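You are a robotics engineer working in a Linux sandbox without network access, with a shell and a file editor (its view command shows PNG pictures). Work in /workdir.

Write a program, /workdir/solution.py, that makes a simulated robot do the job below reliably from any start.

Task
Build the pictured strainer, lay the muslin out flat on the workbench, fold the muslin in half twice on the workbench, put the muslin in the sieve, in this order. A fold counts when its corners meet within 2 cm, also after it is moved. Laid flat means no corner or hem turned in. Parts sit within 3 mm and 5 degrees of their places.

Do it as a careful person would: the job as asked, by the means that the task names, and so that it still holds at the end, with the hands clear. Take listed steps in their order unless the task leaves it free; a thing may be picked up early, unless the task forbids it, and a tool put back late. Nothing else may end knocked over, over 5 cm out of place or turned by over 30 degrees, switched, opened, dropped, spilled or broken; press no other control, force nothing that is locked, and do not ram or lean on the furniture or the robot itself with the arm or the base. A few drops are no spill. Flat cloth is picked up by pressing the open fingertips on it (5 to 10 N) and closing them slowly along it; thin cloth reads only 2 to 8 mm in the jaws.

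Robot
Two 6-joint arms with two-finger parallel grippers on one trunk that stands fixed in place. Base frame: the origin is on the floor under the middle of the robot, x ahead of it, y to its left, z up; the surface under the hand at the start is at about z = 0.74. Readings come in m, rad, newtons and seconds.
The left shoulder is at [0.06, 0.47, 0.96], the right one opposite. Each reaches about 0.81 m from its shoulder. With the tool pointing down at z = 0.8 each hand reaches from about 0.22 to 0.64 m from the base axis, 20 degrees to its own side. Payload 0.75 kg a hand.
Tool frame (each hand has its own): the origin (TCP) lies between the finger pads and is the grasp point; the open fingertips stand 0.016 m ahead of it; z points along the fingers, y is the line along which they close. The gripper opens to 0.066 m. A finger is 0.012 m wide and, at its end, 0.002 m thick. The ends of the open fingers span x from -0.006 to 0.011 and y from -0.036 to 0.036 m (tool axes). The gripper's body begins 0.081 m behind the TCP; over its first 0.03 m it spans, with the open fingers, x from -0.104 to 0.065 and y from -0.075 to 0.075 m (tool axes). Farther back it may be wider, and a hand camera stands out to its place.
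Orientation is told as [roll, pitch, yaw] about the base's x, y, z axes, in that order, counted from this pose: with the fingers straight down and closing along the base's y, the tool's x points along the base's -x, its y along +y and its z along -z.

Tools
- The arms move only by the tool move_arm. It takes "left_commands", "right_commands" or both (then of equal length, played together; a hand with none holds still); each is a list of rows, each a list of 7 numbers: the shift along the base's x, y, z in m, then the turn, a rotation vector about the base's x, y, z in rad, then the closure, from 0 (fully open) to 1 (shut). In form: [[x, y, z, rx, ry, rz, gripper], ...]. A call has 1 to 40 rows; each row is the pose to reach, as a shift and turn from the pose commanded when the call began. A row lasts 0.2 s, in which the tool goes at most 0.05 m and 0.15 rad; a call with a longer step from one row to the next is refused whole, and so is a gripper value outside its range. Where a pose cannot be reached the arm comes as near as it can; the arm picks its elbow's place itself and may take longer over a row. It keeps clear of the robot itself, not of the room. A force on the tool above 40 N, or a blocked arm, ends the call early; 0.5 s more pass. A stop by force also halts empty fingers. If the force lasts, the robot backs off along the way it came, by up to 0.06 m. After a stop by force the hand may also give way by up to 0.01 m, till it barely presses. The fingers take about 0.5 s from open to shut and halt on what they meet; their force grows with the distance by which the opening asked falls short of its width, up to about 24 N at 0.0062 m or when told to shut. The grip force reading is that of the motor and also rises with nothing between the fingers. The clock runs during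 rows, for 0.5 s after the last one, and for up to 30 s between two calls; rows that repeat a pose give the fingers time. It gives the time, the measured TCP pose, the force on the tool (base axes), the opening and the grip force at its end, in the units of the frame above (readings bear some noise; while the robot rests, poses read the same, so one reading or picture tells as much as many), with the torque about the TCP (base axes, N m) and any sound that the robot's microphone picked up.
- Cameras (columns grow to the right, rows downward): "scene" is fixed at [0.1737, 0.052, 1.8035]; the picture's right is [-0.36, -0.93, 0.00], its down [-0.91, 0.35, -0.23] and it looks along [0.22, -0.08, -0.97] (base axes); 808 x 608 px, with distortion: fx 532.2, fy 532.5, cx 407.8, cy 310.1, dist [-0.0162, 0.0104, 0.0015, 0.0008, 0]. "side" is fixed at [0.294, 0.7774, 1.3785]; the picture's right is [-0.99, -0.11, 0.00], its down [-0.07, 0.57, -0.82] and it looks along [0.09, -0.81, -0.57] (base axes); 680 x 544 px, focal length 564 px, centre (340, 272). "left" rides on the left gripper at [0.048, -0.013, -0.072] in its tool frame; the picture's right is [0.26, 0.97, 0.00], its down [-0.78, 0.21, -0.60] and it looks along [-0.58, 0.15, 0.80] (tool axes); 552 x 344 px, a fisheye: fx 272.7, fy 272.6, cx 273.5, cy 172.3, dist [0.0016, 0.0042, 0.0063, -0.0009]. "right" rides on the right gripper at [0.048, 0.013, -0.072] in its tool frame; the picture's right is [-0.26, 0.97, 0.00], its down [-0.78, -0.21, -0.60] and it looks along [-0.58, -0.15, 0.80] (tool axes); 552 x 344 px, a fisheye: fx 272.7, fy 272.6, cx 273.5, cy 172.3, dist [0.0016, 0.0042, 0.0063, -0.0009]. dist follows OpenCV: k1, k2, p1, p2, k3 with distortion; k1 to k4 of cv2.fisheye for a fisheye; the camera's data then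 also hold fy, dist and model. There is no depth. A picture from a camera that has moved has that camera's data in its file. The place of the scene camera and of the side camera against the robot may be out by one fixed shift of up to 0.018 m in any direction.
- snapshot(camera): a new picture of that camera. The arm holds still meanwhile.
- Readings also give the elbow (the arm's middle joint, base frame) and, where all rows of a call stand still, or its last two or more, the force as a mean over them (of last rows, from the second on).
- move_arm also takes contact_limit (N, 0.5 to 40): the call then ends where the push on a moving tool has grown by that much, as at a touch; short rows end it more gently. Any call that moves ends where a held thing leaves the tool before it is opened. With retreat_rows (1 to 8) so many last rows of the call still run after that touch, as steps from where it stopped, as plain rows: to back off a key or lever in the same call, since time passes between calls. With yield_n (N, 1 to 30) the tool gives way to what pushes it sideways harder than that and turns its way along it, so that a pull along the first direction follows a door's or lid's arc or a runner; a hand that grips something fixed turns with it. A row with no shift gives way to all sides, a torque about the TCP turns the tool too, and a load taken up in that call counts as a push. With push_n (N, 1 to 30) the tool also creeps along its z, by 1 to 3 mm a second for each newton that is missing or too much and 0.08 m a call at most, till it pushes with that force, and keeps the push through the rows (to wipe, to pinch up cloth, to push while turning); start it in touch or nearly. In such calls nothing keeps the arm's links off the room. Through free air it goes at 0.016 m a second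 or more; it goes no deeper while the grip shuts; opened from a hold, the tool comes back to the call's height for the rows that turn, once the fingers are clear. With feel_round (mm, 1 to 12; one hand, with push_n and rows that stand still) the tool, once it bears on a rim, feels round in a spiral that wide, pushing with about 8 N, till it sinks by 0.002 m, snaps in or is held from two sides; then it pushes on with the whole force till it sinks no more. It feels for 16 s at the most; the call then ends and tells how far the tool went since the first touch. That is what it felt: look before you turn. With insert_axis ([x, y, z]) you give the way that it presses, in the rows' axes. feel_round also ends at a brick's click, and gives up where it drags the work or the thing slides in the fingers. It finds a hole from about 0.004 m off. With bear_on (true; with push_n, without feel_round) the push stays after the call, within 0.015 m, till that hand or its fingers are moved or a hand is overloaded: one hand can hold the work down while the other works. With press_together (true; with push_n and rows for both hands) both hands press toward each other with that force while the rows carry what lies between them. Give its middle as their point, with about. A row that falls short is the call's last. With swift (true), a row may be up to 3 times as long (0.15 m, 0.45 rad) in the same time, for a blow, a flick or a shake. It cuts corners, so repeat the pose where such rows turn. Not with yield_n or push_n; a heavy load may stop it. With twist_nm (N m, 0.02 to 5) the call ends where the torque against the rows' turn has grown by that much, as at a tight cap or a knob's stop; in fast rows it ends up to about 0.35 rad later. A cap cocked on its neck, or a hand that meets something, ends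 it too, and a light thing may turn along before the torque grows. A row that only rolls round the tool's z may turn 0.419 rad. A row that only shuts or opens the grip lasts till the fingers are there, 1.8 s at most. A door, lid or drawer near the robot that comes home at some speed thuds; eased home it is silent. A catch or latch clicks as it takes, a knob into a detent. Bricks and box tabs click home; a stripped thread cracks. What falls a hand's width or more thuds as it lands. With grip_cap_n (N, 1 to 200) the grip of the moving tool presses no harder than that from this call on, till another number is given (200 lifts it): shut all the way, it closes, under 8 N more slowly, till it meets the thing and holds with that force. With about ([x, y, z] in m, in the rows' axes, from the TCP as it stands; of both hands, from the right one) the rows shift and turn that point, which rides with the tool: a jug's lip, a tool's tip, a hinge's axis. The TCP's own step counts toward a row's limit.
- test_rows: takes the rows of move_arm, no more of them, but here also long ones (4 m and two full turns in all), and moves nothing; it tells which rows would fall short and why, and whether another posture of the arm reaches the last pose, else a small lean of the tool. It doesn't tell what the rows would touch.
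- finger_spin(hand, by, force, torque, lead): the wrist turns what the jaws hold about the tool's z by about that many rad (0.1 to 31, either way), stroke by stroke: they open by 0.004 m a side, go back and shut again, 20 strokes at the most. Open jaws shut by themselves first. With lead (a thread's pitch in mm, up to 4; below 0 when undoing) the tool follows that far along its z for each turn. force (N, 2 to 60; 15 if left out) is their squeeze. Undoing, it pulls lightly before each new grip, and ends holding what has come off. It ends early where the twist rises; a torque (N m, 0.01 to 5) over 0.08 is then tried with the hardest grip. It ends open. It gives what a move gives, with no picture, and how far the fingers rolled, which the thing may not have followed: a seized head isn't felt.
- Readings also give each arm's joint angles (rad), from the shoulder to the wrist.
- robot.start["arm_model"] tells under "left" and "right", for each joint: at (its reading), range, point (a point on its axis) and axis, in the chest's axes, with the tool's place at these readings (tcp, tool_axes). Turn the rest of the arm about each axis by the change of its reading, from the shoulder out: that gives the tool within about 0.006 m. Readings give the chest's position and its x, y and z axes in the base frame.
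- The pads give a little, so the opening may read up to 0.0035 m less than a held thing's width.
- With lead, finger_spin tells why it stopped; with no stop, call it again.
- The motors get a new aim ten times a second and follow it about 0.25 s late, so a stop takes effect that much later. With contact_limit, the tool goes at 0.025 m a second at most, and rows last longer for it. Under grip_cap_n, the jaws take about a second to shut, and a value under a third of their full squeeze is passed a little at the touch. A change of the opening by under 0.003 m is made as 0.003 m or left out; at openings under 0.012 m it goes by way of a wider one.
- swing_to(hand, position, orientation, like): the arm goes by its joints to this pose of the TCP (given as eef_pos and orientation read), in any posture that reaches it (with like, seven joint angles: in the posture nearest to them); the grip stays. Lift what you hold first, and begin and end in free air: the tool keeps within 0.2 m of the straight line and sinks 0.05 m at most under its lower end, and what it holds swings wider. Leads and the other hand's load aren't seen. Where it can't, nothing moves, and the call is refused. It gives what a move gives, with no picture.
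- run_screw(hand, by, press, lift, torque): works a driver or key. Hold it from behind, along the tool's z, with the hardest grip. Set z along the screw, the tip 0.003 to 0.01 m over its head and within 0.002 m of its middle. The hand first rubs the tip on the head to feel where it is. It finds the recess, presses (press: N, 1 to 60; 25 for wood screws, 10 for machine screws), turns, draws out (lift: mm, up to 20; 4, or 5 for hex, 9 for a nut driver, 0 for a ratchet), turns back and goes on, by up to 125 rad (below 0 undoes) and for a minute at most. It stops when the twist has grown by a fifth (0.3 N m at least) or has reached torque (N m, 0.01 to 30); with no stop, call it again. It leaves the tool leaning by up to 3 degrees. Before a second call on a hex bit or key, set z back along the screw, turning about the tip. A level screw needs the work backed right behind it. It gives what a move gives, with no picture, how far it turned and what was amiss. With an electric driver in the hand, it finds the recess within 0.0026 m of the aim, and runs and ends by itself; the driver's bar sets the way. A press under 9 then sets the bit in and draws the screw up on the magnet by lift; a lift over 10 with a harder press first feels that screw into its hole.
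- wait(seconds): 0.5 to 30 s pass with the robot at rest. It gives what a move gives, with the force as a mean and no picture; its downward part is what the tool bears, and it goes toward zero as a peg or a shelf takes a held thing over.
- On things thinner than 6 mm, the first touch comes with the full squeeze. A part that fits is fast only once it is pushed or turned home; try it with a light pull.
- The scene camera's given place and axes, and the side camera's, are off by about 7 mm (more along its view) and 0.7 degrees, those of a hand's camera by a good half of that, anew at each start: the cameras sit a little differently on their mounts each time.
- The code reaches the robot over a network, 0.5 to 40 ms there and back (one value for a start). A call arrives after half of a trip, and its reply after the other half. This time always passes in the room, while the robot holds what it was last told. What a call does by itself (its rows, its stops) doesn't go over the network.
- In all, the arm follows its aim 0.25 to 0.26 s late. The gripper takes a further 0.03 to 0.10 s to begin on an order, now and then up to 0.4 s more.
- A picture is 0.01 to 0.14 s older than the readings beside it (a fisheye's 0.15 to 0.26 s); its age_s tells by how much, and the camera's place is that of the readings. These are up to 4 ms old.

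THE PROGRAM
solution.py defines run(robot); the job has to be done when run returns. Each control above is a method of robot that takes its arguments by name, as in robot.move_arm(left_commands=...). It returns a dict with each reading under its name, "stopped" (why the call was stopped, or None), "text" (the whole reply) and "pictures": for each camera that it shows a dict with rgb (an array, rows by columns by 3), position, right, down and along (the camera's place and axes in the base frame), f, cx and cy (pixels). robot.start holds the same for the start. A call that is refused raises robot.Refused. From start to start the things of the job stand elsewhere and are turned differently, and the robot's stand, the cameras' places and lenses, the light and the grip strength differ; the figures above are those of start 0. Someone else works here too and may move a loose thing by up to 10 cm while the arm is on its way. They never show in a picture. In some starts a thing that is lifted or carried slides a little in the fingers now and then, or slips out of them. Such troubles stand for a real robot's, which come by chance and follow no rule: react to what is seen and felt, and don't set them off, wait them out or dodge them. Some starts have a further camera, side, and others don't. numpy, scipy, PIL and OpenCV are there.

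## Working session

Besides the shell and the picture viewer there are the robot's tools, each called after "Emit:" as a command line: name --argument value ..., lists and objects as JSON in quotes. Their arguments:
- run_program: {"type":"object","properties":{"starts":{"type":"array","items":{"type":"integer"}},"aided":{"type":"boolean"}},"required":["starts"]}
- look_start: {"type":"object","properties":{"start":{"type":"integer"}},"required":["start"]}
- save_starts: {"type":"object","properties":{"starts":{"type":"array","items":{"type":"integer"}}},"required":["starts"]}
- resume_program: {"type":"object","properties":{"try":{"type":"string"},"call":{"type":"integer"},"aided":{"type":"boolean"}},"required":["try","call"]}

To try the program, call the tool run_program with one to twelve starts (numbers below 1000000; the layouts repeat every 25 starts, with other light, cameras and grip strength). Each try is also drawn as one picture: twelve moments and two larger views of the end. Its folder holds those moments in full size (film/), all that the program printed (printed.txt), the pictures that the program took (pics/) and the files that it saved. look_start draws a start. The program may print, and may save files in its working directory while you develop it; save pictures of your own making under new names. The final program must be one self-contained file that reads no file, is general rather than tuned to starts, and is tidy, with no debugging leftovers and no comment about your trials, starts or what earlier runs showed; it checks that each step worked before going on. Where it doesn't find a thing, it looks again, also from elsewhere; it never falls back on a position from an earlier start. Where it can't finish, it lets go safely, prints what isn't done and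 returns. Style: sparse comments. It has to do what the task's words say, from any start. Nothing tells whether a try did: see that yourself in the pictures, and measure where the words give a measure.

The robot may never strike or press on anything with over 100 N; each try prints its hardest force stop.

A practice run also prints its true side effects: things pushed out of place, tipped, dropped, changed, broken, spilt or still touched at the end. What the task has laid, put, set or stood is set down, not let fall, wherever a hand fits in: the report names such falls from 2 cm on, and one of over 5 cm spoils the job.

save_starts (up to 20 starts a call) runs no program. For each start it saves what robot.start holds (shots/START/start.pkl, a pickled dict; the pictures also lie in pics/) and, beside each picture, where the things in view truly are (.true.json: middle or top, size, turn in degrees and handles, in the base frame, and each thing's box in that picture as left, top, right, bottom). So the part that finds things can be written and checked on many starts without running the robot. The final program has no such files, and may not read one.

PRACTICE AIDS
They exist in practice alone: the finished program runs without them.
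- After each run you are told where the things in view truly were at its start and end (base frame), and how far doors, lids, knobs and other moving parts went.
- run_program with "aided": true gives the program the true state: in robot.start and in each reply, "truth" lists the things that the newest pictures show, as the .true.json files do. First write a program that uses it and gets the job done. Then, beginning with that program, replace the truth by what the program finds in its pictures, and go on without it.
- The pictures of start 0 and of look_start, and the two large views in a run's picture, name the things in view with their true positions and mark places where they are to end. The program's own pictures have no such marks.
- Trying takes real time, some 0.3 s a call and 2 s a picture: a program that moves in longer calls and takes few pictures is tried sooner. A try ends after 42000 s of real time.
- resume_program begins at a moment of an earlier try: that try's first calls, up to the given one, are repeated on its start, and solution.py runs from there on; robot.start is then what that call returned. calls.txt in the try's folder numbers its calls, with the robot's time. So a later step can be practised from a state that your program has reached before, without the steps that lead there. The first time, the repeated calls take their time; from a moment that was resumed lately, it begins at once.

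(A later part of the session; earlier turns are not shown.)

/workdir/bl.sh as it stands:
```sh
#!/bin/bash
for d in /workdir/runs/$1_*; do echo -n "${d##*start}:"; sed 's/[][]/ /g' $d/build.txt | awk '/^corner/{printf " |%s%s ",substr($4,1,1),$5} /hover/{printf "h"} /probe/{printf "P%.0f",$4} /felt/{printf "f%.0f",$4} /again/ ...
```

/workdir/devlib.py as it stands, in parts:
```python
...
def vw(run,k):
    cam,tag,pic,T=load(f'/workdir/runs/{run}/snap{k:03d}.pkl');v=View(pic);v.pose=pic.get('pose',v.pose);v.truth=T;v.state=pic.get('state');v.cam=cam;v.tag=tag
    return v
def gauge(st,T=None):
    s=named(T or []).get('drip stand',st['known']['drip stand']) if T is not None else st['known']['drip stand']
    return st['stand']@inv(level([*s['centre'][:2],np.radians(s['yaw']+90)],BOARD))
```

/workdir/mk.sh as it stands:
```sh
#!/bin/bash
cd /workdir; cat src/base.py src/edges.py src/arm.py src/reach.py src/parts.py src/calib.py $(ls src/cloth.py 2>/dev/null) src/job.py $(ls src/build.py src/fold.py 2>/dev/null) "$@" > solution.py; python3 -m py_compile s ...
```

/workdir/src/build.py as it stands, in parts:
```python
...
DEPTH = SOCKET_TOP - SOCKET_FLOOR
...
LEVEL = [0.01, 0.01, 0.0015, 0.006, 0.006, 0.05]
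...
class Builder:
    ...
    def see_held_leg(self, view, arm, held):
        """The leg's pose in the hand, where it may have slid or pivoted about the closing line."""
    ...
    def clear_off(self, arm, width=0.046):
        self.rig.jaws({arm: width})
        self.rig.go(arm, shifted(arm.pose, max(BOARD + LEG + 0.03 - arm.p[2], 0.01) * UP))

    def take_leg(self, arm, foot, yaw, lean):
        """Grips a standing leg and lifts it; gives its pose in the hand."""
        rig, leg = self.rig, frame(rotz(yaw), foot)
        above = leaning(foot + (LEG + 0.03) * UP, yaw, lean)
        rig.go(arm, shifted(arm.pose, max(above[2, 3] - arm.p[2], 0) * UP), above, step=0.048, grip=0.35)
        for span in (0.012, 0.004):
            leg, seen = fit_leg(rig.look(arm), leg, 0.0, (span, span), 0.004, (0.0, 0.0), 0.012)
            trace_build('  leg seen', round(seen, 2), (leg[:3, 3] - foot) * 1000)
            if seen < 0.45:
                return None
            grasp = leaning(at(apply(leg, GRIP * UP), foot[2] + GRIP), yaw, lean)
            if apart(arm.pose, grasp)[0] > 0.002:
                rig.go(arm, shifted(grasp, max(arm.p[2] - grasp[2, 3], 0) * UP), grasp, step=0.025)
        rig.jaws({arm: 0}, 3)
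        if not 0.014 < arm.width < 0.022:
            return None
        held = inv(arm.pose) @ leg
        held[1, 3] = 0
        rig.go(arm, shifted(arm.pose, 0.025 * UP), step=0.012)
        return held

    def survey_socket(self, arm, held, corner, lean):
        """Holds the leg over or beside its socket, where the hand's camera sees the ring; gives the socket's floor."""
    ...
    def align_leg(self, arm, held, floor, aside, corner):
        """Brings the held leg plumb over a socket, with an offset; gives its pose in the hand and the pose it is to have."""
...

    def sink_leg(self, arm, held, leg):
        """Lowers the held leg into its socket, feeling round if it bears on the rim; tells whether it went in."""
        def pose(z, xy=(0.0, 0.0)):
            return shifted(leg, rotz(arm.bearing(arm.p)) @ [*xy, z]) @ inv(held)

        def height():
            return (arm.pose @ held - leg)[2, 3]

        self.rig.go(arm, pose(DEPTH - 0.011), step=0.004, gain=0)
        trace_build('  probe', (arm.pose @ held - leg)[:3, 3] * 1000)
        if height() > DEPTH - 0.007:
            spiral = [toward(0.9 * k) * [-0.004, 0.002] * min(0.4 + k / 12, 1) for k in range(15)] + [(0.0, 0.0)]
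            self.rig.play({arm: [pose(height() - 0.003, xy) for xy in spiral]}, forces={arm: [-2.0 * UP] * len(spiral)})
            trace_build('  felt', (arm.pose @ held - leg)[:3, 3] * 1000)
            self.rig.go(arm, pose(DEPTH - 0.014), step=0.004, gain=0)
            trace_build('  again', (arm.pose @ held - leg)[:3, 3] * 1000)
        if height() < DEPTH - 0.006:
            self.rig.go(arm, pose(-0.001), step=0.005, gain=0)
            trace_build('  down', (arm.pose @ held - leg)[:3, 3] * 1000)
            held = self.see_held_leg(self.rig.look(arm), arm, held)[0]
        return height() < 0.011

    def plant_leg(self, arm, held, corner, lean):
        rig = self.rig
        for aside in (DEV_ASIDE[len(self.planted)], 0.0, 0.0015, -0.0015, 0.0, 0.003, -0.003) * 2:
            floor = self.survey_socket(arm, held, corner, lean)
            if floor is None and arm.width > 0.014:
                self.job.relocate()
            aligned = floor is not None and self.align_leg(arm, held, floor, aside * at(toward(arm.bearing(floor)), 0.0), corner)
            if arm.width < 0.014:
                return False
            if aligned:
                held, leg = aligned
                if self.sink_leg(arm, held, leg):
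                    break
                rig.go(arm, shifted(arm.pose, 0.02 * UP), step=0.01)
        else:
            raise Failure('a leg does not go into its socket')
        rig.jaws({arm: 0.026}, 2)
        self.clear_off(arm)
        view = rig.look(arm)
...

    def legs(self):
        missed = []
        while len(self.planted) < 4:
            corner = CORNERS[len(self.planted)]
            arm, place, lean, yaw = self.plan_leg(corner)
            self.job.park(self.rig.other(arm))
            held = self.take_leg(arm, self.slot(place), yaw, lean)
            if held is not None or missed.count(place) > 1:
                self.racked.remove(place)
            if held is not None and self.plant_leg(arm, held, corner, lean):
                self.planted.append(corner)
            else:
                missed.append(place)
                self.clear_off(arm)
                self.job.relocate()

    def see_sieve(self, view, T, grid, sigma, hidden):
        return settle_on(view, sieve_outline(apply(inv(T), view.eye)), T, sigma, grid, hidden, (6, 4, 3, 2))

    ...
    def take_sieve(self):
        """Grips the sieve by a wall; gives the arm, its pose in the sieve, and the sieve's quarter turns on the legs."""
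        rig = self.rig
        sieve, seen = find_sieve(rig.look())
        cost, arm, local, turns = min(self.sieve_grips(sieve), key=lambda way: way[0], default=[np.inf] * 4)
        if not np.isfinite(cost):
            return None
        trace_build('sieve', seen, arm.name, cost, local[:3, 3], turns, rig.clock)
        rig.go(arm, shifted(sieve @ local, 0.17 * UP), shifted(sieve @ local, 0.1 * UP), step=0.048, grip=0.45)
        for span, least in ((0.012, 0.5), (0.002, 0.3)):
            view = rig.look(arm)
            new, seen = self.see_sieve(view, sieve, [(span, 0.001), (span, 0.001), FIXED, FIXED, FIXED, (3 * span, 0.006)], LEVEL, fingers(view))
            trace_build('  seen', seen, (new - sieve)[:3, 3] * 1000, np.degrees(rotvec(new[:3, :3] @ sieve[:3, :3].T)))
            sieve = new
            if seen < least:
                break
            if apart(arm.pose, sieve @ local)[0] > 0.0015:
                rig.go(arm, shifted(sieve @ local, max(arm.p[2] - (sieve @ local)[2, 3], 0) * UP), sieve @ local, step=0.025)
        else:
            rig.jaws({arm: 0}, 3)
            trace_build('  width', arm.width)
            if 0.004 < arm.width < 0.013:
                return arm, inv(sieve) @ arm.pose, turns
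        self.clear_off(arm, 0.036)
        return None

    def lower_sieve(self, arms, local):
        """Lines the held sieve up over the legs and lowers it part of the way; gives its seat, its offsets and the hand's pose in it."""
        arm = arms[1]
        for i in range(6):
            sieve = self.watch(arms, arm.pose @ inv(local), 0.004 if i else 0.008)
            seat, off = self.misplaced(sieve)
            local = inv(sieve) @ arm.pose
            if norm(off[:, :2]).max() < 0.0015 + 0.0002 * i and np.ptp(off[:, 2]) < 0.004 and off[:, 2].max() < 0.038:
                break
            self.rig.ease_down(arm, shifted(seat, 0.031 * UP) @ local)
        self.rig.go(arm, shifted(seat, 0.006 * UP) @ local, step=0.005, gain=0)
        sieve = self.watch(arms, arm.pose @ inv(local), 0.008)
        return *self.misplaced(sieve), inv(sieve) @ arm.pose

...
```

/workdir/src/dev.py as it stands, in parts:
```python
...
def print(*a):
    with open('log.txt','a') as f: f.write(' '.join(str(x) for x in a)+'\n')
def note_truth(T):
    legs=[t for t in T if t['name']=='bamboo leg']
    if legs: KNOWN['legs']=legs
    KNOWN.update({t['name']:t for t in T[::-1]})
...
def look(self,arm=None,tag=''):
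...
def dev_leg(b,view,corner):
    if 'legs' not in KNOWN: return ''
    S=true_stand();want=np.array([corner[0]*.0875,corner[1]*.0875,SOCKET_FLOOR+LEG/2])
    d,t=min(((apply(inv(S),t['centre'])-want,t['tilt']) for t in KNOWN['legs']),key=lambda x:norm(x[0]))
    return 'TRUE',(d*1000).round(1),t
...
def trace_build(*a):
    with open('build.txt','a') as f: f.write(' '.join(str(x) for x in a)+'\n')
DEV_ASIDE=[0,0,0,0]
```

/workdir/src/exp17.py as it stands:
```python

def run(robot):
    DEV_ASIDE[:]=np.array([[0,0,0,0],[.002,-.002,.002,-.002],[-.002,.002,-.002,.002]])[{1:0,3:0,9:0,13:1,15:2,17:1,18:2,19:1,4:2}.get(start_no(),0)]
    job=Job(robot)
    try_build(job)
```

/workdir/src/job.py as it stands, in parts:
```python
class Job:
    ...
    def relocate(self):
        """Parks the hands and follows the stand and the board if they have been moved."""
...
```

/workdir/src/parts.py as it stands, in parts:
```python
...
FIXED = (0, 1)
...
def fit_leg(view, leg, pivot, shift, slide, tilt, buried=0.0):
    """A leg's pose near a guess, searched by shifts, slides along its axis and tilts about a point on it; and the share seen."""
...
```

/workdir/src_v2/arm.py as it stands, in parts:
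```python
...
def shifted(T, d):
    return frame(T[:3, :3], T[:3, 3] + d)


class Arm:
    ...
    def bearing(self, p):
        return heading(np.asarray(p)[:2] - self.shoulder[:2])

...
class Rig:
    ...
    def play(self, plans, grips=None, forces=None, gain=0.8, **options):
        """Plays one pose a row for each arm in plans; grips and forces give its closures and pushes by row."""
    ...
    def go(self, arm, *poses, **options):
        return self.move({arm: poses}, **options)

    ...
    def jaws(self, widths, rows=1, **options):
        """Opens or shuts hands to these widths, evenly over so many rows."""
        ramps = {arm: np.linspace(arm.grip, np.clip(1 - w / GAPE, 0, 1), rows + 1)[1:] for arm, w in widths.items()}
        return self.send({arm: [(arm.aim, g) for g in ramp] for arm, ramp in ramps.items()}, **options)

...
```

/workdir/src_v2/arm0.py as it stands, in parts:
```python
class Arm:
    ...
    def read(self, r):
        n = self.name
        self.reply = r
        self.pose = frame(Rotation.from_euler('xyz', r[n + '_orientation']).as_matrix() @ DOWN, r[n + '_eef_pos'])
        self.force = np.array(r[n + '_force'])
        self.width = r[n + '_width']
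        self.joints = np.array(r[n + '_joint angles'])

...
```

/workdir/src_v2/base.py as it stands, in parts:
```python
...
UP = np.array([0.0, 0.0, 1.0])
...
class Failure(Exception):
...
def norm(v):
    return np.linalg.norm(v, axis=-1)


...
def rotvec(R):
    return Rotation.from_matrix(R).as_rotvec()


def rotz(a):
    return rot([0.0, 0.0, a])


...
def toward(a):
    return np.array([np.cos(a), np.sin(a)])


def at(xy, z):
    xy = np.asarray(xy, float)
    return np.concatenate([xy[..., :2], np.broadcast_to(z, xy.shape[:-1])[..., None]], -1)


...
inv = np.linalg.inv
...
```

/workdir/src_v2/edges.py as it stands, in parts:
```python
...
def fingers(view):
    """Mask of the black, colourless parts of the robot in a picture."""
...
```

```bash
cd /workdir && ./bl.sh 029
```

```text
1: |r0.46 hhhhhhhP16d3 ok0.9 |l0.64 hhhhhhhP18f8a8d0 ok1.0 |r0.22 hhhhhhhP14d13hhhhP17f11a11d3 ok0.9 |l0.1 hhhhhP14d0 ok0.9 R |Swwwwwwwwwwwwwwwwww
    end -0.9 -1.1 135. 0 0.0 0.859 0.907 -0.1 -0.6 -0.5 0 0.6 -0.1 -0.5 0 -1.5 -0.9 -0.5 0 -0.9 0.6 -0.5 0 
13: |l0.46 hhhhP15d8 ok0.8 |l0.1 hhhhhP14d1 ok0.9 |l0.1 hhP23f19a14d12 R R R R |r0.34  R |r0.34  R |r0.34  R
   STOP 134.1 park<relocate<plant_leg<legs in row 7 (left hand): the force on the tool 
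   STOP 135.2 swing<park<relocate<plant_le (left hand): the force on the tool passed it
   STOP 137.6 survey_socket<plant_leg<legs in row 3 (left hand): the force on the tool 
15: |r0.46 hhhhhhhP15d2 ok0.9 |l0.46 hhhhP18f9a9d0 ok0.8 |r0.1 hhP12d2 ok0.9 |l0.1 hhP23f20a10d8 ok0.9 R |Swwwwwwwwwwwwwwww
    end 0. -0. 135. 0 0.0 0.859 0.907 1.5 0.3 -0.5 0 0.7 1.5 -0.5 0 0.4 -0.5 -0.5 0 -0.5 0.6 -0.5 0 
17: |l0.46 hhhhhP16d2 ok0.9 |l0.1 hhhP15d2 ok1.0 |l0.1 hhhhhhhP18f17a17d16hhhP16d15hhhhP20f12a10d5 ok0.9 |l0.1 hhhhP14d4 ok0.9 R |Swwwww
    end -1.1 -0.9 135. 0 0.0 0.859 0.907 0.5 0.1 -0.5 0 -0.1 0.5 -0.5 0 0.1 -0.5 -0.5 0 -1.5 -0. -0.5 0 
18: |r0.52 hhhhhP13d4 ok0.9 |l0.16 hhP21f15a14d9 ok0.8 |l0.22 hhP14d5 ok0.8 |l0.1 hhhP17f16a16d11hhP18f17a16d12hhhhP12d7 ok1.0 R |S R |S R |Swwwww
    end -1. 0. 135. 0 0.0 0.859 0.907 1. 0.9 -0.5 0 0.1 2. -0.5 0 -0.1 -1. -0.5 0 -1. 0.1 -0.5 0 
   STOP 202.6 take_sieve<sieve<try_build<_ in row 6 (left hand): the force on the tool 
   STOP 203.9 take_sieve<sieve<try_build<_ in row 3 (left hand): the force on the tool 
3: |r0.64 hhhhhhhP19f7a8d1 ok0.9 |l0.52 hhhhP10d0 ok0.9 |r0.28 hhP19f13a12d11hhhhP14d2 ok0.8 |l0.1 hhhP12d2 ok0.9 R |Swwwwwww
    end 0. 0. 135. 0 1.0 0.859 0.907 1.5 0.5 -0.5 0 -0.5 1.5 -0.5 0 -0.5 -0.5 -0.5 0 -1.5 0.5 -0.5 0 
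4: |l0.52 hhP20f8a6d2 ok0.9 |l0.16 hhhhhP21f16a16d15 R R R R R R R R R R R R R
FAIL a leg does not go into its socket
9: |r0.28 hhhhhhhP9d2 ok0.9 |l0.46 hhhhhhhP21f12a9d3 ok0.9 |r0.16 hhP12d3 ok0.9 |l0.1 hhhhhhP11d3 ok0.8 R |Swwwww
    end -1. -0.1 135. 0 0.0 0.859 0.907 1.1 0.3 -0.5 0 0.7 1.2 -0.5 0 0.2 -0.1 -0.5 0 -1.2 0.7 -0.5 0 
```

```bash
cd /workdir && for s in 4 13; do grep -n -B6 -A3 -m1 "^relocate" runs/029_start$s/build.txt | sed -E 's/([0-9]\.[0-9])[0-9]+/\1/g; s/array//g; s/  +/ /g' | cut -c1-170; done; grep -A4 "^sieve" runs/029_start18/build.txt | sed -E 's/([0-9]\.[0-9][0-9][0-9])[0-9]+/\1/g; s/array//g; s/  +/ /g' | cut -c1-150; cat > t30.py <<'E'
from devlib import *
ims=[]
for run in ('029_start4','029_start13','029_start17'):
    ks=[k for k in range(20,75) if vw(run,k).tag=='sink_leg']
    k=ks[{'4':1,'13':2,'17':2}[run[9:]]]
    for j in (k-1,k,k+1,k+2):
        v=vw(run,j);im=cv2.resize(v.rgb[...,::-1],(552,344));cv2.putText(im,str(j),(65,20),0,.7,(0,0,255),2);ims.append(im[:,60:490])
        print(run,j,v.tag,[(t['name'][:6],t['centre'],t['tilt']) for t in v.truth if t['name'] in('bamboo leg','drip stand') and norm(np.array(t['centre'])-v.state['left']['pose'][:3,3])<(.05 if t['name'][0]=='b' else .3)])
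cv2.imwrite('v/a.png',np.vstack([np.hstack(ims[i:i+4]) for i in range(0,len(ims),4)]))
E
python3 t30.py
```

```text
20- hover 34 0.9 0.8 off [-0.1 -0.2 30.5] held [10.5 0.5 47.6] tilt [-0.0 0.1] ('TRUE', ([ 3.1, -2.1, 28.5]), 1)
21- probe [ 1.7 -0.5 20.7]
22- felt [-1.5 2.1 15.7]
23- again [ 1.2 0.6 15.5]
24- down [ 5.3 -1.4 15.2]
25- socket 37 0.2 0.3 [-12.5 2.9 -0.0]
26:relocate 0.2 0.8 [-244.4 508.5 ] [-0.6 1.3]
27- socket 40 0.1 0.1 [ 5.2 -11.7 -0.0]
28-relocate 0.4 0.7 [0. 0.] [-0.8 1.5]
29- socket 43 0.2 0.3 [-6.3 4.1 -0.0]
29- hover 44 0.9 0.7 off [-0.0 -0.6 29.7] held [ 4.0 -0.1 48.9] tilt [ 0.1 -0.1] ('TRUE', ([ 0.9, -2.6, 27.5]), 1)
30- probe [ 2.1 -2.7 23.3]
31- felt [-0.9 0.6 19.1]
32- again [ 0.6 -1.3 13.7]
33- down [ 2.1 -3.1 11.8]
34- socket 47 0.2 0.3 [-0.0 1.3 -0.1]
35:relocate 0.2 0.5 [43.3 59.0] [-0.1 0.4]
36- socket 50 0.2 0.3 [6.6 0.5 0.1]
37-relocate 0.2 0.5 [-10.8 49.1] [0.1 0.2]
38- socket 53 0.2 0.3 [7.5 6.6 0.0]
sieve 0.944 left 0.093 [0. 0.102 0.045] 0 197.4
 seen 0.922 [ 0.015 -1.100 -2.328] [-0.088 0.005 -0.194 ]
 seen 0.426 [ 2.409 -0.8 0.023] [0.009 0.005 0.488]
 width 0.0
relocate 0.656 0.939 [-0.811 -0.720] [ 0.001 -0.053]
sieve 0.952 left 0.082 [0. 0.102 0.045] 0 210.8
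 seen 0.779 [-6.197 6.432 3.471] [-0.453 -0.122 -0.078]
 seen 0.253 [-3.249 -0.042 -0.084] [-0.002 -0.001 -0.170]
relocate 0.662 0.924 [-0.825 -0.711] [ 0.015 -0.023]
sieve 0.958 left 0.082 [0. 0.102 0.045] 0 221.1
 seen 0.991 [-0.215 -0.859 -2.788] [-0.010 -0.052 -0.165]
 seen 0.626 [ 5.800 0.569 -1.092] [-0.102 -0.094 -0.026]
 width 0.008
 watch 80 [174, 82, 39, 0, 241, 17] off [-2.242 4.988 51.353] [ 0.845 -0.187 -0.160] ('TRUE', ([ -5. , 2.1, 186. ]), 1, 0.0, [0.909, 0.96])
029_start4 34 align_leg [('bamboo', [0.575, 0.215, 0.845], 1), ('drip s', [0.489, 0.125, 0.771], 0)]
029_start4 35 sink_leg [('bamboo', [0.581, 0.213, 0.83], 6), ('drip s', [0.491, 0.125, 0.771], 0)]
029_start4 36 survey_socket [('bamboo', [0.578, 0.213, 0.843], 6), ('drip s', [0.49, 0.124, 0.778], 4)]
029_start4 37 survey_socket [('bamboo', [0.585, 0.243, 0.863], 3), ('drip s', [0.504, 0.152, 0.788], 8)]Traceback (most recent call last):
  File "/workdir/t30.py", line 4, in <module>
    ks=[k for k in range(20,75) if vw(run,k).tag=='sink_leg']
                                   ~~^^^^^^^
  File "/workdir/devlib.py", line 17, in vw
    cam,tag,pic,T=load(f'/workdir/runs/{run}/snap{k:03d}.pkl');v=View(pic);v.pose=pic.get('pose',v.pose);v.truth=T;v.state=pic.get('state');v.cam=cam;v.tag=tag
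                  ~~~~^^^^^^^^^^^^^^^^^^^^^^^^^^^^^^^^^^^^^^^^
  File "/workdir/show.py", line 5, in load
    return pickle.load(open(f,'rb'))
                       ~~~~^^^^^^^^
FileNotFoundError: [Errno 2] No such file or directory: '/workdir/runs/029_start13/snap063.pkl'
```

View /workdir/v/a.png

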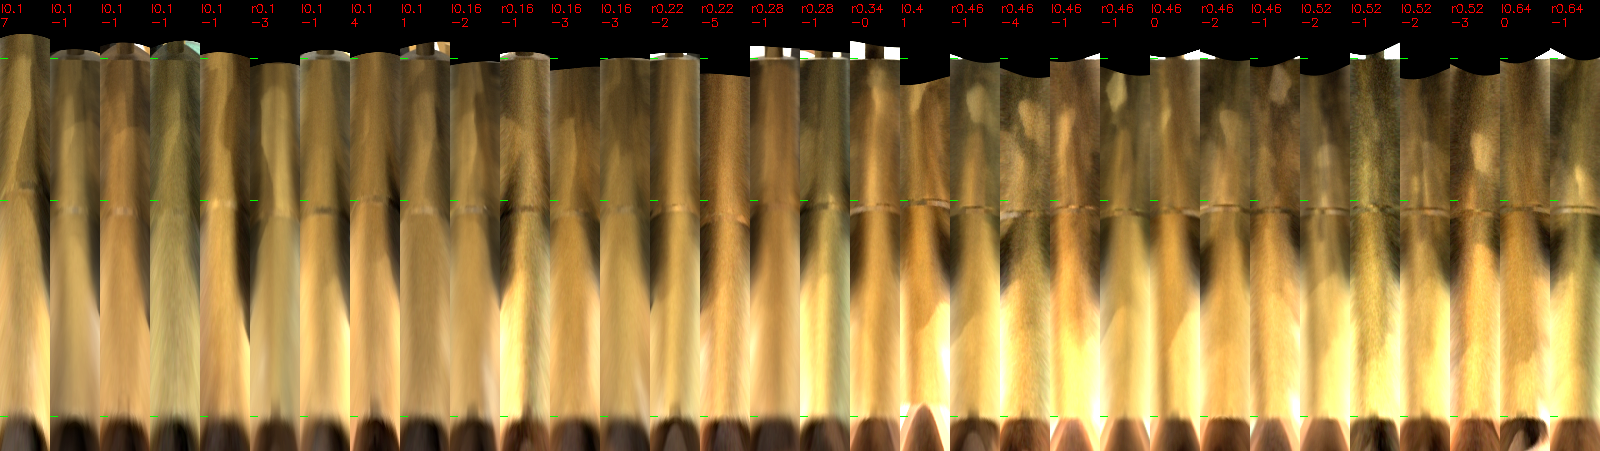

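```bash
cd /workdir && for s in 1 15; do grep watch runs/029_start$s/build.txt | sed -E 's/([0-9]\.[0-9])[0-9]+/\1/g; s/array//g; s/  +/ /g; s/\[[0-9, ]*\] off//; s/, \[0.*//' | cut -c8-110 | tr -d "(),'"; done; python3 - <<'E'
from devlib import *
for k in range(70,80):
    v=vw('029_start18',k);print(k,v.tag,[(t['centre'],t['yaw']) for t in v.truth if t['name']=='sieve' and 'centre' in t],v.state['left']['pose'][:3,3])
E
```

```text
81  [ 9.2 6.8 48.6] [ 1.4 -1.1 -0.6 ] TRUE [ 3.9 1.3 185. ] 1 0.0
84  [-3.8 -4.1 31.9] [-0.1 0.2 -0.2 ] TRUE [ -5.6 -6.4 167. ] 1 0.0
87  [-1.7 0.5 23.2] [ 0.2 0.4 -0.4] TRUE [ -4.8 -2.3 159. ] 1 0.0
90  [-0.7 -0.9 31.2] [-0.1 -0.1 -0.0] TRUE [ -3.9 -2.3 167. ] 0 0.0
93  [ 2.2 -2.4 21.0] [-1.0 -0.2 -0.2] TRUE [ -0.7 -4.1 157. ] 1 0.0
96  [ 1.5 0.8 40.1] [0.0 0.2 0.1] TRUE [ -2.9 -2.2 174. ] 0 0.0
99  [-2.1 -1.1 30.9] [ 0.0 -0.3 -0.5] TRUE [ -5.8 -3.4 167. ] 0 0.0
102  [-1.0 -0.1 33.4] [ 0.0 0.1 -0.0] TRUE [ -3.8 -3.3 169. ] 0 0.0
105  [ 4.7 -0.8 11.4] [-0.0 -5.1 0.0] TRUE [ -0.9 -2.1 146. ] 6 0.0
108  [ 2.3 1.9 40.1] [ 0.2 -2.5 0.1 ] TRUE [ -3.  -0.2 177. ] 1 0.0
111  [ 0.0 1.4 25.2] [0.2 1.3 0.3] TRUE [ -3.9 -1.3 160. ] 2 1.0
114  [-0.7 0.6 29.5] [ 0.0 -0.3 0.2] TRUE [ -4.8 -2.3 165. ] 0 1.0
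117  [ 4.5 -2.5 20.7] [-1.1 -0.3 0.6] TRUE [ 1.3 -3.9 157. ] 1 1.0
120  [ 2.4 0.8 36.6] [0.0 0.6 0.2] TRUE [ -2.9 -2.2 172. ] 1 0.0
123  [-3.2 0.2 27.1] [ 0.1 0.0 -0.2] TRUE [ -6.8 -2.5 163. ] 0 0.0
126  [-0.1 0.3 25.0] [ 0.2 0.2 -0.0] TRUE [ -2.9 -2.2 161. ] 1 0.0
129  [1.0 1.4 4.2] [0.3 0.3 0.2] TRUE [ -2.9 -1.2 140. ] 1 0.0
132  [ 2.1 1.4 -0.7] [ 0.1 -0.3 -0.3] TRUE [ -0.9 -1.1 135. ] 0 0.0
63  [ 1.2 6.3 51.1] [-0.0 -0.3 -0.1] TRUE [ -0.9 2.  187. ] 0 1.0
66  [-1.1 -2.1 33.5] [0.3 0.0 0.4] TRUE [ -3.2 -5.9 168. ] 0 0.0
69  [-0.2 -0.3 30.3 ] [ 0.0 -0.0 0.3] TRUE [ -2.1 -2.9 164. ] 0 0.0
72  [ 3.4 -2.5 14.8] [-2.3 -1.4 -0.4] TRUE [ 0.9 -3.  149. ] 3 0.0
75  [-3.1 -9.4 45.4] [ 0.3 -0.0 -0.3] TRUE [ -3.1 -2.9 173. ] 1 0.0
78  [ 1.7 8.9 22.4 ] [0.9 0.0 0.2] TRUE [ 0.2 7.  156. ] 1 0.0
81  [ 0.6 2.4 29.0] [ 0.1 0.0 -0.1] TRUE [ -2.1 -2.9 164. ] 0 0.0
84  [ 0.2 -1.5 32.8] [ 0.1 -0.2 0.6] TRUE [ -2.2 -4.9 168. ] 0 0.0
87  [-0.6 -1.2 32.0] [-0.1 -0.0 -0.6 ] TRUE [ -2.1 -2.9 166. ] 0 0.0
90  [ 0.2 3.3 27.9] [-0.0 -0.0 -0.0 ] TRUE [ -2.1 -1.9 163. ] 0 0.0
93  [ 2.4 -6.6 22.0] [-1.2 -0.0 -0.4] TRUE [ -0.3 -8.  157. ] 1 0.0
96  [ 0.0 -2.8 38.1 ] [-0.1 0.5 0.2] TRUE [ -1.1 -2.  171. ] 0 1.0
99  [-0.2 4.4 25.9 ] [ 0.7 -0.1 0.3] TRUE [ -3.  1.1 161. ] 1 0.0
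102  [-1.0 0.9 30.3] [ 0.1 0.0 -0.0] TRUE [ -3.1 -2.9 165. ] 0 0.0
105  [ 0.1 -0.7 6.2] [-0.0 0.0 -0.3] TRUE [ -1.1 -3.  140. ] 0 0.0
108  [ 1.9 -4.2 -0.5] [ 1.3 -0.0 0.4] TRUE [ 0. -0. 135.] 0 0.0
70 relocate [([0.479, 0.331, 0.772], -88.0)] [0.2194 0.5506 1.0988]
71 take_sieve [([0.479, 0.331, 0.772], -88.0)] [0.2194 0.5506 1.0988]
72 take_sieve [([0.479, 0.331, 0.772], -88.0)] [0.4727 0.4365 0.8946]
73 take_sieve [([0.479, 0.331, 0.772], -88.0)] [0.4655 0.4445 0.7956]
74 relocate [([0.479, 0.331, 0.772], -88.0)] [0.218  0.5486 1.0998]
75 take_sieve [([0.479, 0.331, 0.772], -88.0)] [0.218  0.5486 1.0998]
76 take_sieve [([0.479, 0.331, 0.772], -88.0)] [0.4737 0.438  0.8923]
77 take_sieve [([0.479, 0.331, 0.772], -88.0)] [0.4716 0.4352 0.7904]
78 watch [([0.462, 0.072, 0.934], -89.0)] [0.464  0.1759 0.9527]
79 watch [([0.462, 0.072, 0.934], -89.0)] [0.464  0.1759 0.9527]
```

```bash
cd /workdir && python3 - <<'E'
s=open('src/build.py').read()
a=s.index("    def sink_leg");b=s.index("    def legs(self)")
s=s[:a]+'''    def sink_leg(self, arm, held, leg):
        """Works the held leg down with a light, circling push, since a hard one wedges it; gives how high its foot stays."""
        def height():
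            return (arm.pose @ held - leg)[2, 3]

        for _ in range(4):
            top = height()
            radius = np.array([-0.004, 0.002] if top > DEPTH - 0.006 else [-0.002, 0.001])
            helix = [[*toward(0.9 * k) * radius * min(0.5 + k / 10, 1, 14 - k), max(top - 0.002 - 0.0005 * k, 0)] for k in range(15)]
            self.rig.play({arm: [shifted(leg, rotz(arm.bearing(arm.p)) @ d) @ inv(held) for d in helix]}, forces={arm: [-1.5 * UP] * 15})
            held = self.see_held_leg(self.rig.look(arm), arm, held)[0]
            trace_build('  felt', (arm.pose @ held - leg)[:3, 3] * 1000)
            if height() < 0.006 or top - height() < 0.002:
                break
        return height()

    def insert_leg(self, arm, held, corner, lean):
        """Gets the held leg's foot into a socket; gives the pose that it is to have, or None if it is lost."""
        for aside in (DEV_ASIDE[len(self.planted)], 0.0, 0.0015, -0.0015, 0.0, 0.003, -0.003, 0.0):
            floor = self.survey_socket(arm, held, corner, lean)
            if floor is None and arm.width > 0.014:
                self.job.relocate()
            aside *= at(toward(arm.bearing(arm.p)), 0.0)
            aligned = floor is not None and self.align_leg(arm, held, floor, aside, corner)
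            if arm.width < 0.014:
                return None
            if aligned:
                held, leg = aligned
                self.rig.go(arm, shifted(leg, (DEPTH - 0.01) * UP) @ inv(held), step=0.004, gain=0)
                trace_build('  probe', (arm.pose @ held - leg)[:3, 3] * 1000)
                if self.sink_leg(arm, held, shifted(leg, -aside)) < DEPTH - 0.005:
                    return shifted(leg, -aside)
                self.rig.go(arm, shifted(leg, (DEPTH + 0.016) * UP) @ inv(held), step=0.008)
        raise Failure('a leg does not go into its socket')

    def plant_leg(self, arm, held, corner, lean):
        rig, leg = self.rig, self.insert_leg(arm, held, corner, lean)
        if leg is None:
            return False
        for _ in range(4):
            rig.jaws({arm: 0.026}, 2)
            T, seen = fit_leg(rig.look(arm), shifted(leg, 0.008 * UP), DEPTH, (0.005, 0.005), 0.014, (0.1, 0.1), DEPTH)
            trace_build('  caged', round(seen, 2), (T - leg)[2, 3] * 1000)
            if seen < 0.5 or T[2, 3] - leg[2, 3] < 0.007:
                break
            rig.jaws({arm: 0}, 2)
            self.sink_leg(arm, inv(arm.pose) @ T, leg)
        self.clear_off(arm)
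        view = rig.look(arm)
        T, seen = fit_leg(view, leg, 0.0, (0.004, 0.004), 0.025, (0.06, 0.06), DEPTH)
        trace_build('  planted', round(seen, 2), (T[:3, 3] - leg[:3, 3]) * 1000, np.degrees(T[:2, 2]), dev_leg(self, view, corner))
        return seen > 0.6 and abs(T[2, 3] - leg[2, 3]) < 0.015

'''+s[b:]
a=s.index("        rig.go(arm, shifted(sieve @ local, 0.17 * UP)");b=s.index("        else:\n            rig.jaws({arm: 0}, 3)\n            trace_build('  width'")
s=s[:a]+'''        rig.go(arm, shifted(sieve @ local, 0.17 * UP), shifted(sieve @ local, 0.1 * UP), step=0.048, grip=0.45)
        for height in (0.032, 0.0):
            view = rig.look(arm)
            new, seen = self.see_sieve(view, sieve, [(0.012, 0.001), (0.012, 0.001), FIXED, FIXED, FIXED, (0.036, 0.006)], LEVEL, fingers(view))
            trace_build('  seen', seen, (new - sieve)[:3, 3] * 1000, np.degrees(rotvec(new[:3, :3] @ sieve[:3, :3].T)))
            sieve = new
            if seen < 0.48:
                break
            rig.go(arm, shifted(sieve @ local, (arm.pose - sieve @ local)[2, 3] * UP), shifted(sieve @ local, height * UP), step=0.01 + height / 2)
            if rig.halted:
                break
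'''+s[b:]
s=s.replace("shifted(seat, 0.031 * UP) @ local","shifted(seat, 0.033 * UP) @ local").replace("off[:, 2].max() < 0.038","off[:, 2].max() < 0.04")
open('src/build.py','w').write(s)
E
sed -i 's#/again/{printf "a%.0f",$4}#/caged/{printf "c%.0f",$3} /^  seen/{printf "s%.2f ",$2}#' bl.sh; ./mk.sh src/dev.py src/exp17.py
```

```text
(no output)
```

Emit:
run_program --starts '[13,4,17,18,19,15]' --aided true

```text
start 13: the program ran to its end; ended at 269 s after 231 calls; force stops 0; side effects: none; picture: runs/030_start13/film.png
truly, at the start (base frame, m): bamboo leg middle [0.297, 0.266, 0.81], turned 96.0 degrees; bamboo leg middle [0.303, 0.206, 0.81], turned 96.0 degrees; bamboo leg middle [0.31, 0.147, 0.81], turned 96.0 degrees; bamboo leg middle [0.317, 0.087, 0.81], turned 96.0 degrees; sieve middle [0.535, 0.38, 0.772], turned 8.0 degrees; muslin middle [0.517, -0.193, 0.76], its own corners [[0.613, -0.18, 0.748], [0.549, -0.131, 0.741], [0.449, -0.156, 0.741], [0.525, -0.291, 0.741]], 21% lying open; workbench top [0.611, -0.116, 0.74], turned 96.0 degrees; sieve top [0.535, 0.38, 0.772], turned -172.0 degrees; drip stand middle [0.472, 0.135, 0.771], turned -84.0 degrees; parts board middle [0.424, 0.25, 0.75], turned -84.0 degrees
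truly, at the end (base frame, m): bamboo leg middle [0.566, 0.06, 0.816], turned 154.0 degrees; bamboo leg middle [0.546, 0.235, 0.816], turned 106.0 degrees; bamboo leg middle [0.391, 0.04, 0.816], turned 97.0 degrees; bamboo leg middle [0.371, 0.215, 0.816], turned 119.0 degrees; sieve middle [0.468, 0.137, 0.883], turned 6.0 degrees; muslin middle [0.517, -0.193, 0.76], its own corners [[0.613, -0.18, 0.748], [0.549, -0.131, 0.741], [0.449, -0.156, 0.741], [0.525, -0.291, 0.741]], 21% lying open; workbench top [0.611, -0.116, 0.74], turned 96.0 degrees; sieve top [0.468, 0.137, 0.883], turned 96.0 degrees; folded yellow t-shirt middle [0.382, 0.699, 0.769], turned -82.0 degrees; basket middle [0.435, -0.508, 0.765], turned -84.0 degrees; folded yellow t-shirt middle [0.398, 0.706, 0.749], turned -85.0 degrees

start 4: the program ran to its end; ended at 238 s after 200 calls; force stops 0; side effects: none; picture: runs/030_start4/film.png
truly, at the start (base frame, m): bamboo leg middle [0.324, 0.265, 0.81], turned 93.0 degrees; bamboo leg middle [0.327, 0.205, 0.81], turned 93.0 degrees; bamboo leg middle [0.33, 0.145, 0.81], turned 93.0 degrees; bamboo leg middle [0.333, 0.086, 0.81], turned 93.0 degrees; sieve middle [0.48, 0.363, 0.772], turned -87.0 degrees; muslin middle [0.525, -0.177, 0.761], its own corners [[0.617, -0.199, 0.753], [0.577, -0.119, 0.74], [0.462, -0.1, 0.741], [0.528, -0.247, 0.741]], 23% lying open; workbench top [0.613, -0.136, 0.74], turned 93.0 degrees; sieve top [0.48, 0.363, 0.772], turned 93.0 degrees; drip stand middle [0.491, 0.123, 0.771], turned -87.0 degrees; parts board middle [0.451, 0.241, 0.75], turned -87.0 degrees; leaflet middle [0.779, 0.214, 0.873], turned -76.0 degrees
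truly, at the end (base frame, m): bamboo leg middle [0.601, 0.042, 0.816], turned 149.0 degrees; bamboo leg middle [0.586, 0.217, 0.816], turned 113.0 degrees; bamboo leg middle [0.425, 0.027, 0.816], turned 57.0 degrees; bamboo leg middle [0.411, 0.202, 0.816], turned 118.0 degrees; sieve middle [0.506, 0.121, 0.883], turned -85.0 degrees; muslin middle [0.525, -0.177, 0.761], its own corners [[0.617, -0.199, 0.753], [0.577, -0.119, 0.74], [0.462, -0.1, 0.741], [0.528, -0.247, 0.741]], 23% lying open; workbench top [0.613, -0.136, 0.74], turned 93.0 degrees; sieve top [0.506, 0.121, 0.883], turned 95.0 degrees; basket middle [0.412, -0.516, 0.765], turned -87.0 degrees; folded yellow t-shirt middle [0.437, 0.692, 0.769], turned -86.0 degrees; folded yellow t-shirt middle [0.454, 0.698, 0.749], turned -89.0 degrees

start 17: the program ran to its end; ended at 218 s after 182 calls; force stops 0; side effects: none; picture: runs/030_start17/film.png
truly, at the start (base frame, m): bamboo leg middle [0.315, 0.262, 0.81], turned 96.0 degrees; bamboo leg middle [0.322, 0.202, 0.81], turned 96.0 degrees; bamboo leg middle [0.328, 0.142, 0.81], turned 96.0 degrees; bamboo leg middle [0.335, 0.083, 0.81], turned 96.0 degrees; sieve middle [0.464, 0.369, 0.772], turned -84.0 degrees; muslin middle [0.534, -0.186, 0.759], its own corners [[0.625, -0.159, 0.745], [0.562, -0.109, 0.741], [0.444, -0.139, 0.742], [0.547, -0.252, 0.741]], 24% lying open; workbench top [0.629, -0.121, 0.74], turned 96.0 degrees; sieve top [0.464, 0.369, 0.772], turned 96.0 degrees; drip stand middle [0.491, 0.13, 0.771], turned -84.0 degrees; parts board middle [0.443, 0.246, 0.75], turned -84.0 degrees
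truly, at the end (base frame, m): bamboo leg middle [0.593, 0.054, 0.816], turned 157.0 degrees; bamboo leg middle [0.568, 0.228, 0.816], turned 107.0 degrees; bamboo leg middle [0.419, 0.028, 0.816], turned 61.0 degrees; bamboo leg middle [0.394, 0.203, 0.816], turned 121.0 degrees; sieve middle [0.493, 0.128, 0.883], turned -82.0 degrees; muslin middle [0.534, -0.186, 0.759], its own corners [[0.625, -0.159, 0.745], [0.562, -0.109, 0.741], [0.444, -0.139, 0.742], [0.547, -0.252, 0.741]], 24% lying open; workbench top [0.629, -0.121, 0.74], turned 96.0 degrees; sieve top [0.493, 0.128, 0.883], turned 98.0 degrees; folded yellow t-shirt middle [0.4, 0.695, 0.769], turned -82.0 degrees; basket middle [0.453, -0.513, 0.765], turned -84.0 degrees; folded yellow t-shirt middle [0.417, 0.702, 0.749], turned -85.0 degrees

start 18: the program ran to its end; ended at 216 s after 178 calls; force stops 0; side effects: none; picture: runs/030_start18/film.png
truly, at the start (base frame, m): bamboo leg middle [0.305, 0.212, 0.81], turned 92.0 degrees; bamboo leg middle [0.308, 0.152, 0.81], turned 92.0 degrees; bamboo leg middle [0.311, 0.092, 0.81], turned 92.0 degrees; bamboo leg middle [0.313, 0.032, 0.81], turned 92.0 degrees; sieve middle [0.461, 0.309, 0.772], turned -88.0 degrees; muslin middle [0.503, -0.208, 0.759], its own corners [[0.592, -0.267, 0.741], [0.567, -0.175, 0.741], [0.454, -0.118, 0.742], [0.482, -0.303, 0.741]], 27% lying open; workbench top [0.592, -0.191, 0.74], turned 92.0 degrees; sieve top [0.461, 0.309, 0.772], turned 92.0 degrees; parts board middle [0.432, 0.188, 0.75], turned -88.0 degrees; drip stand middle [0.472, 0.069, 0.771], turned -88.0 degrees; basket middle [0.389, -0.57, 0.765], turned -88.0 degrees
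truly, at the end (base frame, m): bamboo leg middle [0.549, 0.174, 0.816], turned 107.0 degrees; bamboo leg middle [0.385, -0.014, 0.817], turned 88.0 degrees; bamboo leg middle [0.373, 0.162, 0.816], turned 102.0 degrees; bamboo leg middle [0.561, -0.001, 0.817], turned 72.0 degrees; sieve middle [0.468, 0.079, 0.883], turned -86.0 degrees; muslin middle [0.503, -0.208, 0.759], its own corners [[0.592, -0.267, 0.741], [0.567, -0.175, 0.741], [0.454, -0.118, 0.742], [0.482, -0.303, 0.741]], 27% lying open; workbench top [0.592, -0.191, 0.74], turned 92.0 degrees; sieve top [0.468, 0.079, 0.883], turned 94.0 degrees; basket middle [0.389, -0.57, 0.765], turned -88.0 degrees; folded yellow t-shirt middle [0.421, 0.639, 0.769], turned -86.0 degrees; folded yellow t-shirt middle [0.437, 0.644, 0.749], turned -89.0 degrees

start 19: the program ran to its end; ended at 307 s after 288 calls; force stops 0; side effects: none; picture: runs/030_start19/film.png
truly, at the start (base frame, m): bamboo leg middle [0.32, 0.198, 0.81], turned 91.0 degrees; bamboo leg middle [0.322, 0.138, 0.81], turned 91.0 degrees; bamboo leg middle [0.323, 0.078, 0.81], turned 91.0 degrees; bamboo leg middle [0.325, 0.018, 0.81], turned 91.0 degrees; sieve middle [0.454, 0.321, 0.772], turned 2.0 degrees; muslin middle [0.422, -0.214, 0.755], its own corners [[0.539, -0.203, 0.743], [0.473, -0.141, 0.741], [0.364, -0.128, 0.744], [0.36, -0.345, 0.742]], 37% lying open; workbench top [0.6, -0.21, 0.74], turned 91.0 degrees; sieve top [0.454, 0.321, 0.772], turned -178.0 degrees; parts board middle [0.446, 0.171, 0.75], turned -89.0 degrees; drip stand middle [0.484, 0.052, 0.771], turned -89.0 degrees
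truly, at the end (base frame, m): bamboo leg middle [0.557, 0.146, 0.816], turned 99.0 degrees; bamboo leg middle [0.381, 0.141, 0.816], turned 98.0 degrees; bamboo leg middle [0.386, -0.035, 0.816], turned 78.0 degrees; bamboo leg middle [0.562, -0.03, 0.816], turned 69.0 degrees; sieve middle [0.467, 0.053, 0.903], turned 1.0 degrees; muslin middle [0.422, -0.214, 0.755], its own corners [[0.539, -0.203, 0.743], [0.473, -0.141, 0.741], [0.364, -0.128, 0.744], [0.36, -0.345, 0.742]], 37% lying open; workbench top [0.6, -0.21, 0.74], turned 91.0 degrees; sieve top [0.467, 0.053, 0.903], turned -179.0 degrees; basket middle [0.39, -0.586, 0.765], turned -89.0 degrees; folded yellow t-shirt middle [0.443, 0.622, 0.769], turned -87.0 degrees; folded yellow t-shirt middle [0.46, 0.628, 0.749], turned -90.0 degrees

start 15: the program ran to its end; ended at 266 s after 214 calls; force stops 0; side effects: none; picture: runs/030_start15/film.png
truly, at the start (base frame, m): bamboo leg middle [0.337, 0.137, 0.81], turned 93.0 degrees; bamboo leg middle [0.34, 0.077, 0.81], turned 93.0 degrees; bamboo leg middle [0.343, 0.018, 0.81], turned 93.0 degrees; bamboo leg middle [0.345, -0.042, 0.81], turned 93.0 degrees; sieve middle [0.522, 0.253, 0.772], turned 98.0 degrees; muslin middle [0.522, -0.311, 0.764], its own corners [[0.613, -0.333, 0.741], [0.562, -0.274, 0.741], [0.469, -0.23, 0.785], [0.526, -0.384, 0.741]], 23% lying open; workbench top [0.624, -0.265, 0.74], turned 93.0 degrees; sieve top [0.522, 0.253, 0.772], turned -82.0 degrees; parts board middle [0.463, 0.113, 0.75], turned -87.0 degrees; drip stand middle [0.504, -0.005, 0.771], turned -87.0 degrees; basket middle [0.422, -0.645, 0.765], turned -87.0 degrees; leaflet middle [0.766, 0.065, 0.873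], turned -88.0 degrees; steel platter middle [0.597, -0.637, 0.752], turned -87.0 degrees
truly, at the end (base frame, m): bamboo leg middle [0.581, 0.088, 0.816], turned 153.0 degrees; bamboo leg middle [0.405, 0.078, 0.816], turned 101.0 degrees; bamboo leg middle [0.415, -0.098, 0.816], turned 88.0 degrees; bamboo leg middle [0.59, -0.088, 0.816], turned 71.0 degrees; sieve middle [0.497, -0.004, 0.883], turned 93.0 degrees; muslin middle [0.522, -0.311, 0.764], its own corners [[0.613, -0.333, 0.741], [0.562, -0.274, 0.741], [0.469, -0.23, 0.785], [0.526, -0.384, 0.741]], 23% lying open; workbench top [0.624, -0.265, 0.74], turned 93.0 degrees; sieve top [0.497, -0.004, 0.883], turned 93.0 degrees; folded yellow t-shirt middle [0.452, 0.564, 0.769], turned -86.0 degrees; basket middle [0.422, -0.645, 0.765], turned -87.0 degrees; folded yellow t-shirt middle [0.469, 0.57, 0.749], turned -89.0 degrees
```

```bash
cd /workdir && ./bl.sh 030
```

```text
13: |l0.46 hhhP23f15f15c2 ok0.9 |l0.1 hhhhhhhP15f2c1 ok0.8 |l0.1 hhhhhhP21f19hhhhP19f18c13f0c2 ok1.0 |l0.1 hhhhhhhP24f25hhhhhhhP14f-2c2 ok0.9 R |Ss0.87 s0.72 wwwww
    end 0. 0. 135. 0 0.0 0.859 0.907 1.9 0.7 -0.5 0 0.3 1.8 -0.5 0 0.8 -0.9 -0.5 0 -0.8 0.2 -0.5 0 
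15: |r0.46 hhhhP14f1c3 ok0.9 |l0.46 hhhP19f4c-0 ok0.9 |r0.1 hhhhhhP24f24hhhhhhP14f3c-2 ok0.9 |l0.1 hhhP21f12f3c2 ok0.8 R |Ss0.80 s0.59  R |Ss0.80 s0.56 wwwww
    end -0.9 1.1 135. 0 0.0 0.859 0.907 0. -0.2 -0.5 0 0.3 1. -0.5 0 -0.3 -1. -0.5 0 -1. 0.3 -0.5 0 
   STOP 225.1 mount_sieve<sieve<try_build< in row 4 (left hand): the held thing left th
17: |l0.46 hhhhhhP20f11f-2c-1 ok0.9 |l0.1 hhhhP16f4c-1 ok0.9 |l0.1 hhP23f9f3c-1 ok1.0 |l0.1 hhP13f-0c13f8f6c5 ok0.9 R |Ss0.70 s0.73 wwwww
    end 0. 0. 135. 0 0.0 0.859 0.907 1.2 0.3 -0.5 0 0.7 1.1 -0.5 0 0.3 -1.2 -0.5 0 -0.1 0.5 -0.5 0 
18: |r0.52 hhhhP15f7f2c2 ok0.7 |l0.16 hhhhP15f5c6 ok0.9 |l0.16 hhhhP13f2c2 ok0.7 |l0.1 hhhP14f8f3c-5 ok0.9 R |Ss0.93 s0.73 wwwww
    end 0.9 -1.1 135. 0 0.0 0.859 0.907 0.6 0.1 0.5 0 0.9 0.6 -0.5 0 -0.9 -0.6 0.5 0 -0.6 0.9 -0.5 0 
19: |r0.46 hhhhhP18f1c-2 ok0.8 |l0.28 hhhhhP15f5c0 ok0.9 |r0.28 hhhhhP16f17c13f2c0 ok0.9 |l0.1 hhhhhhP26f23f10f4c1 ok0.9 R |Ss0.90 s0.81 wwwwwwwwwwwwwwwwwwwwwwwwwwww
FAIL the sieve does not go on the legs
4: |l0.52 hhhhhP17f0c2 ok0.9 |l0.16 hhhP18f11f5c3 ok0.8 |l0.1 hhhP15f4c1 ok0.9 |l0.1 hhhhP20f11f3c14f14c15f12f13c22f18f16c19f26 ok0.6 R |Ss0.75 s0.76 wwwww
    end -0.1 -1. 135. 0 0.0 0.859 0.907 0.2 -0.5 -0.5 0 0.5 0.2 -0.5 0 -1.5 -0.1 -0.5 0 -0.2 0.5 -0.5 0 
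```

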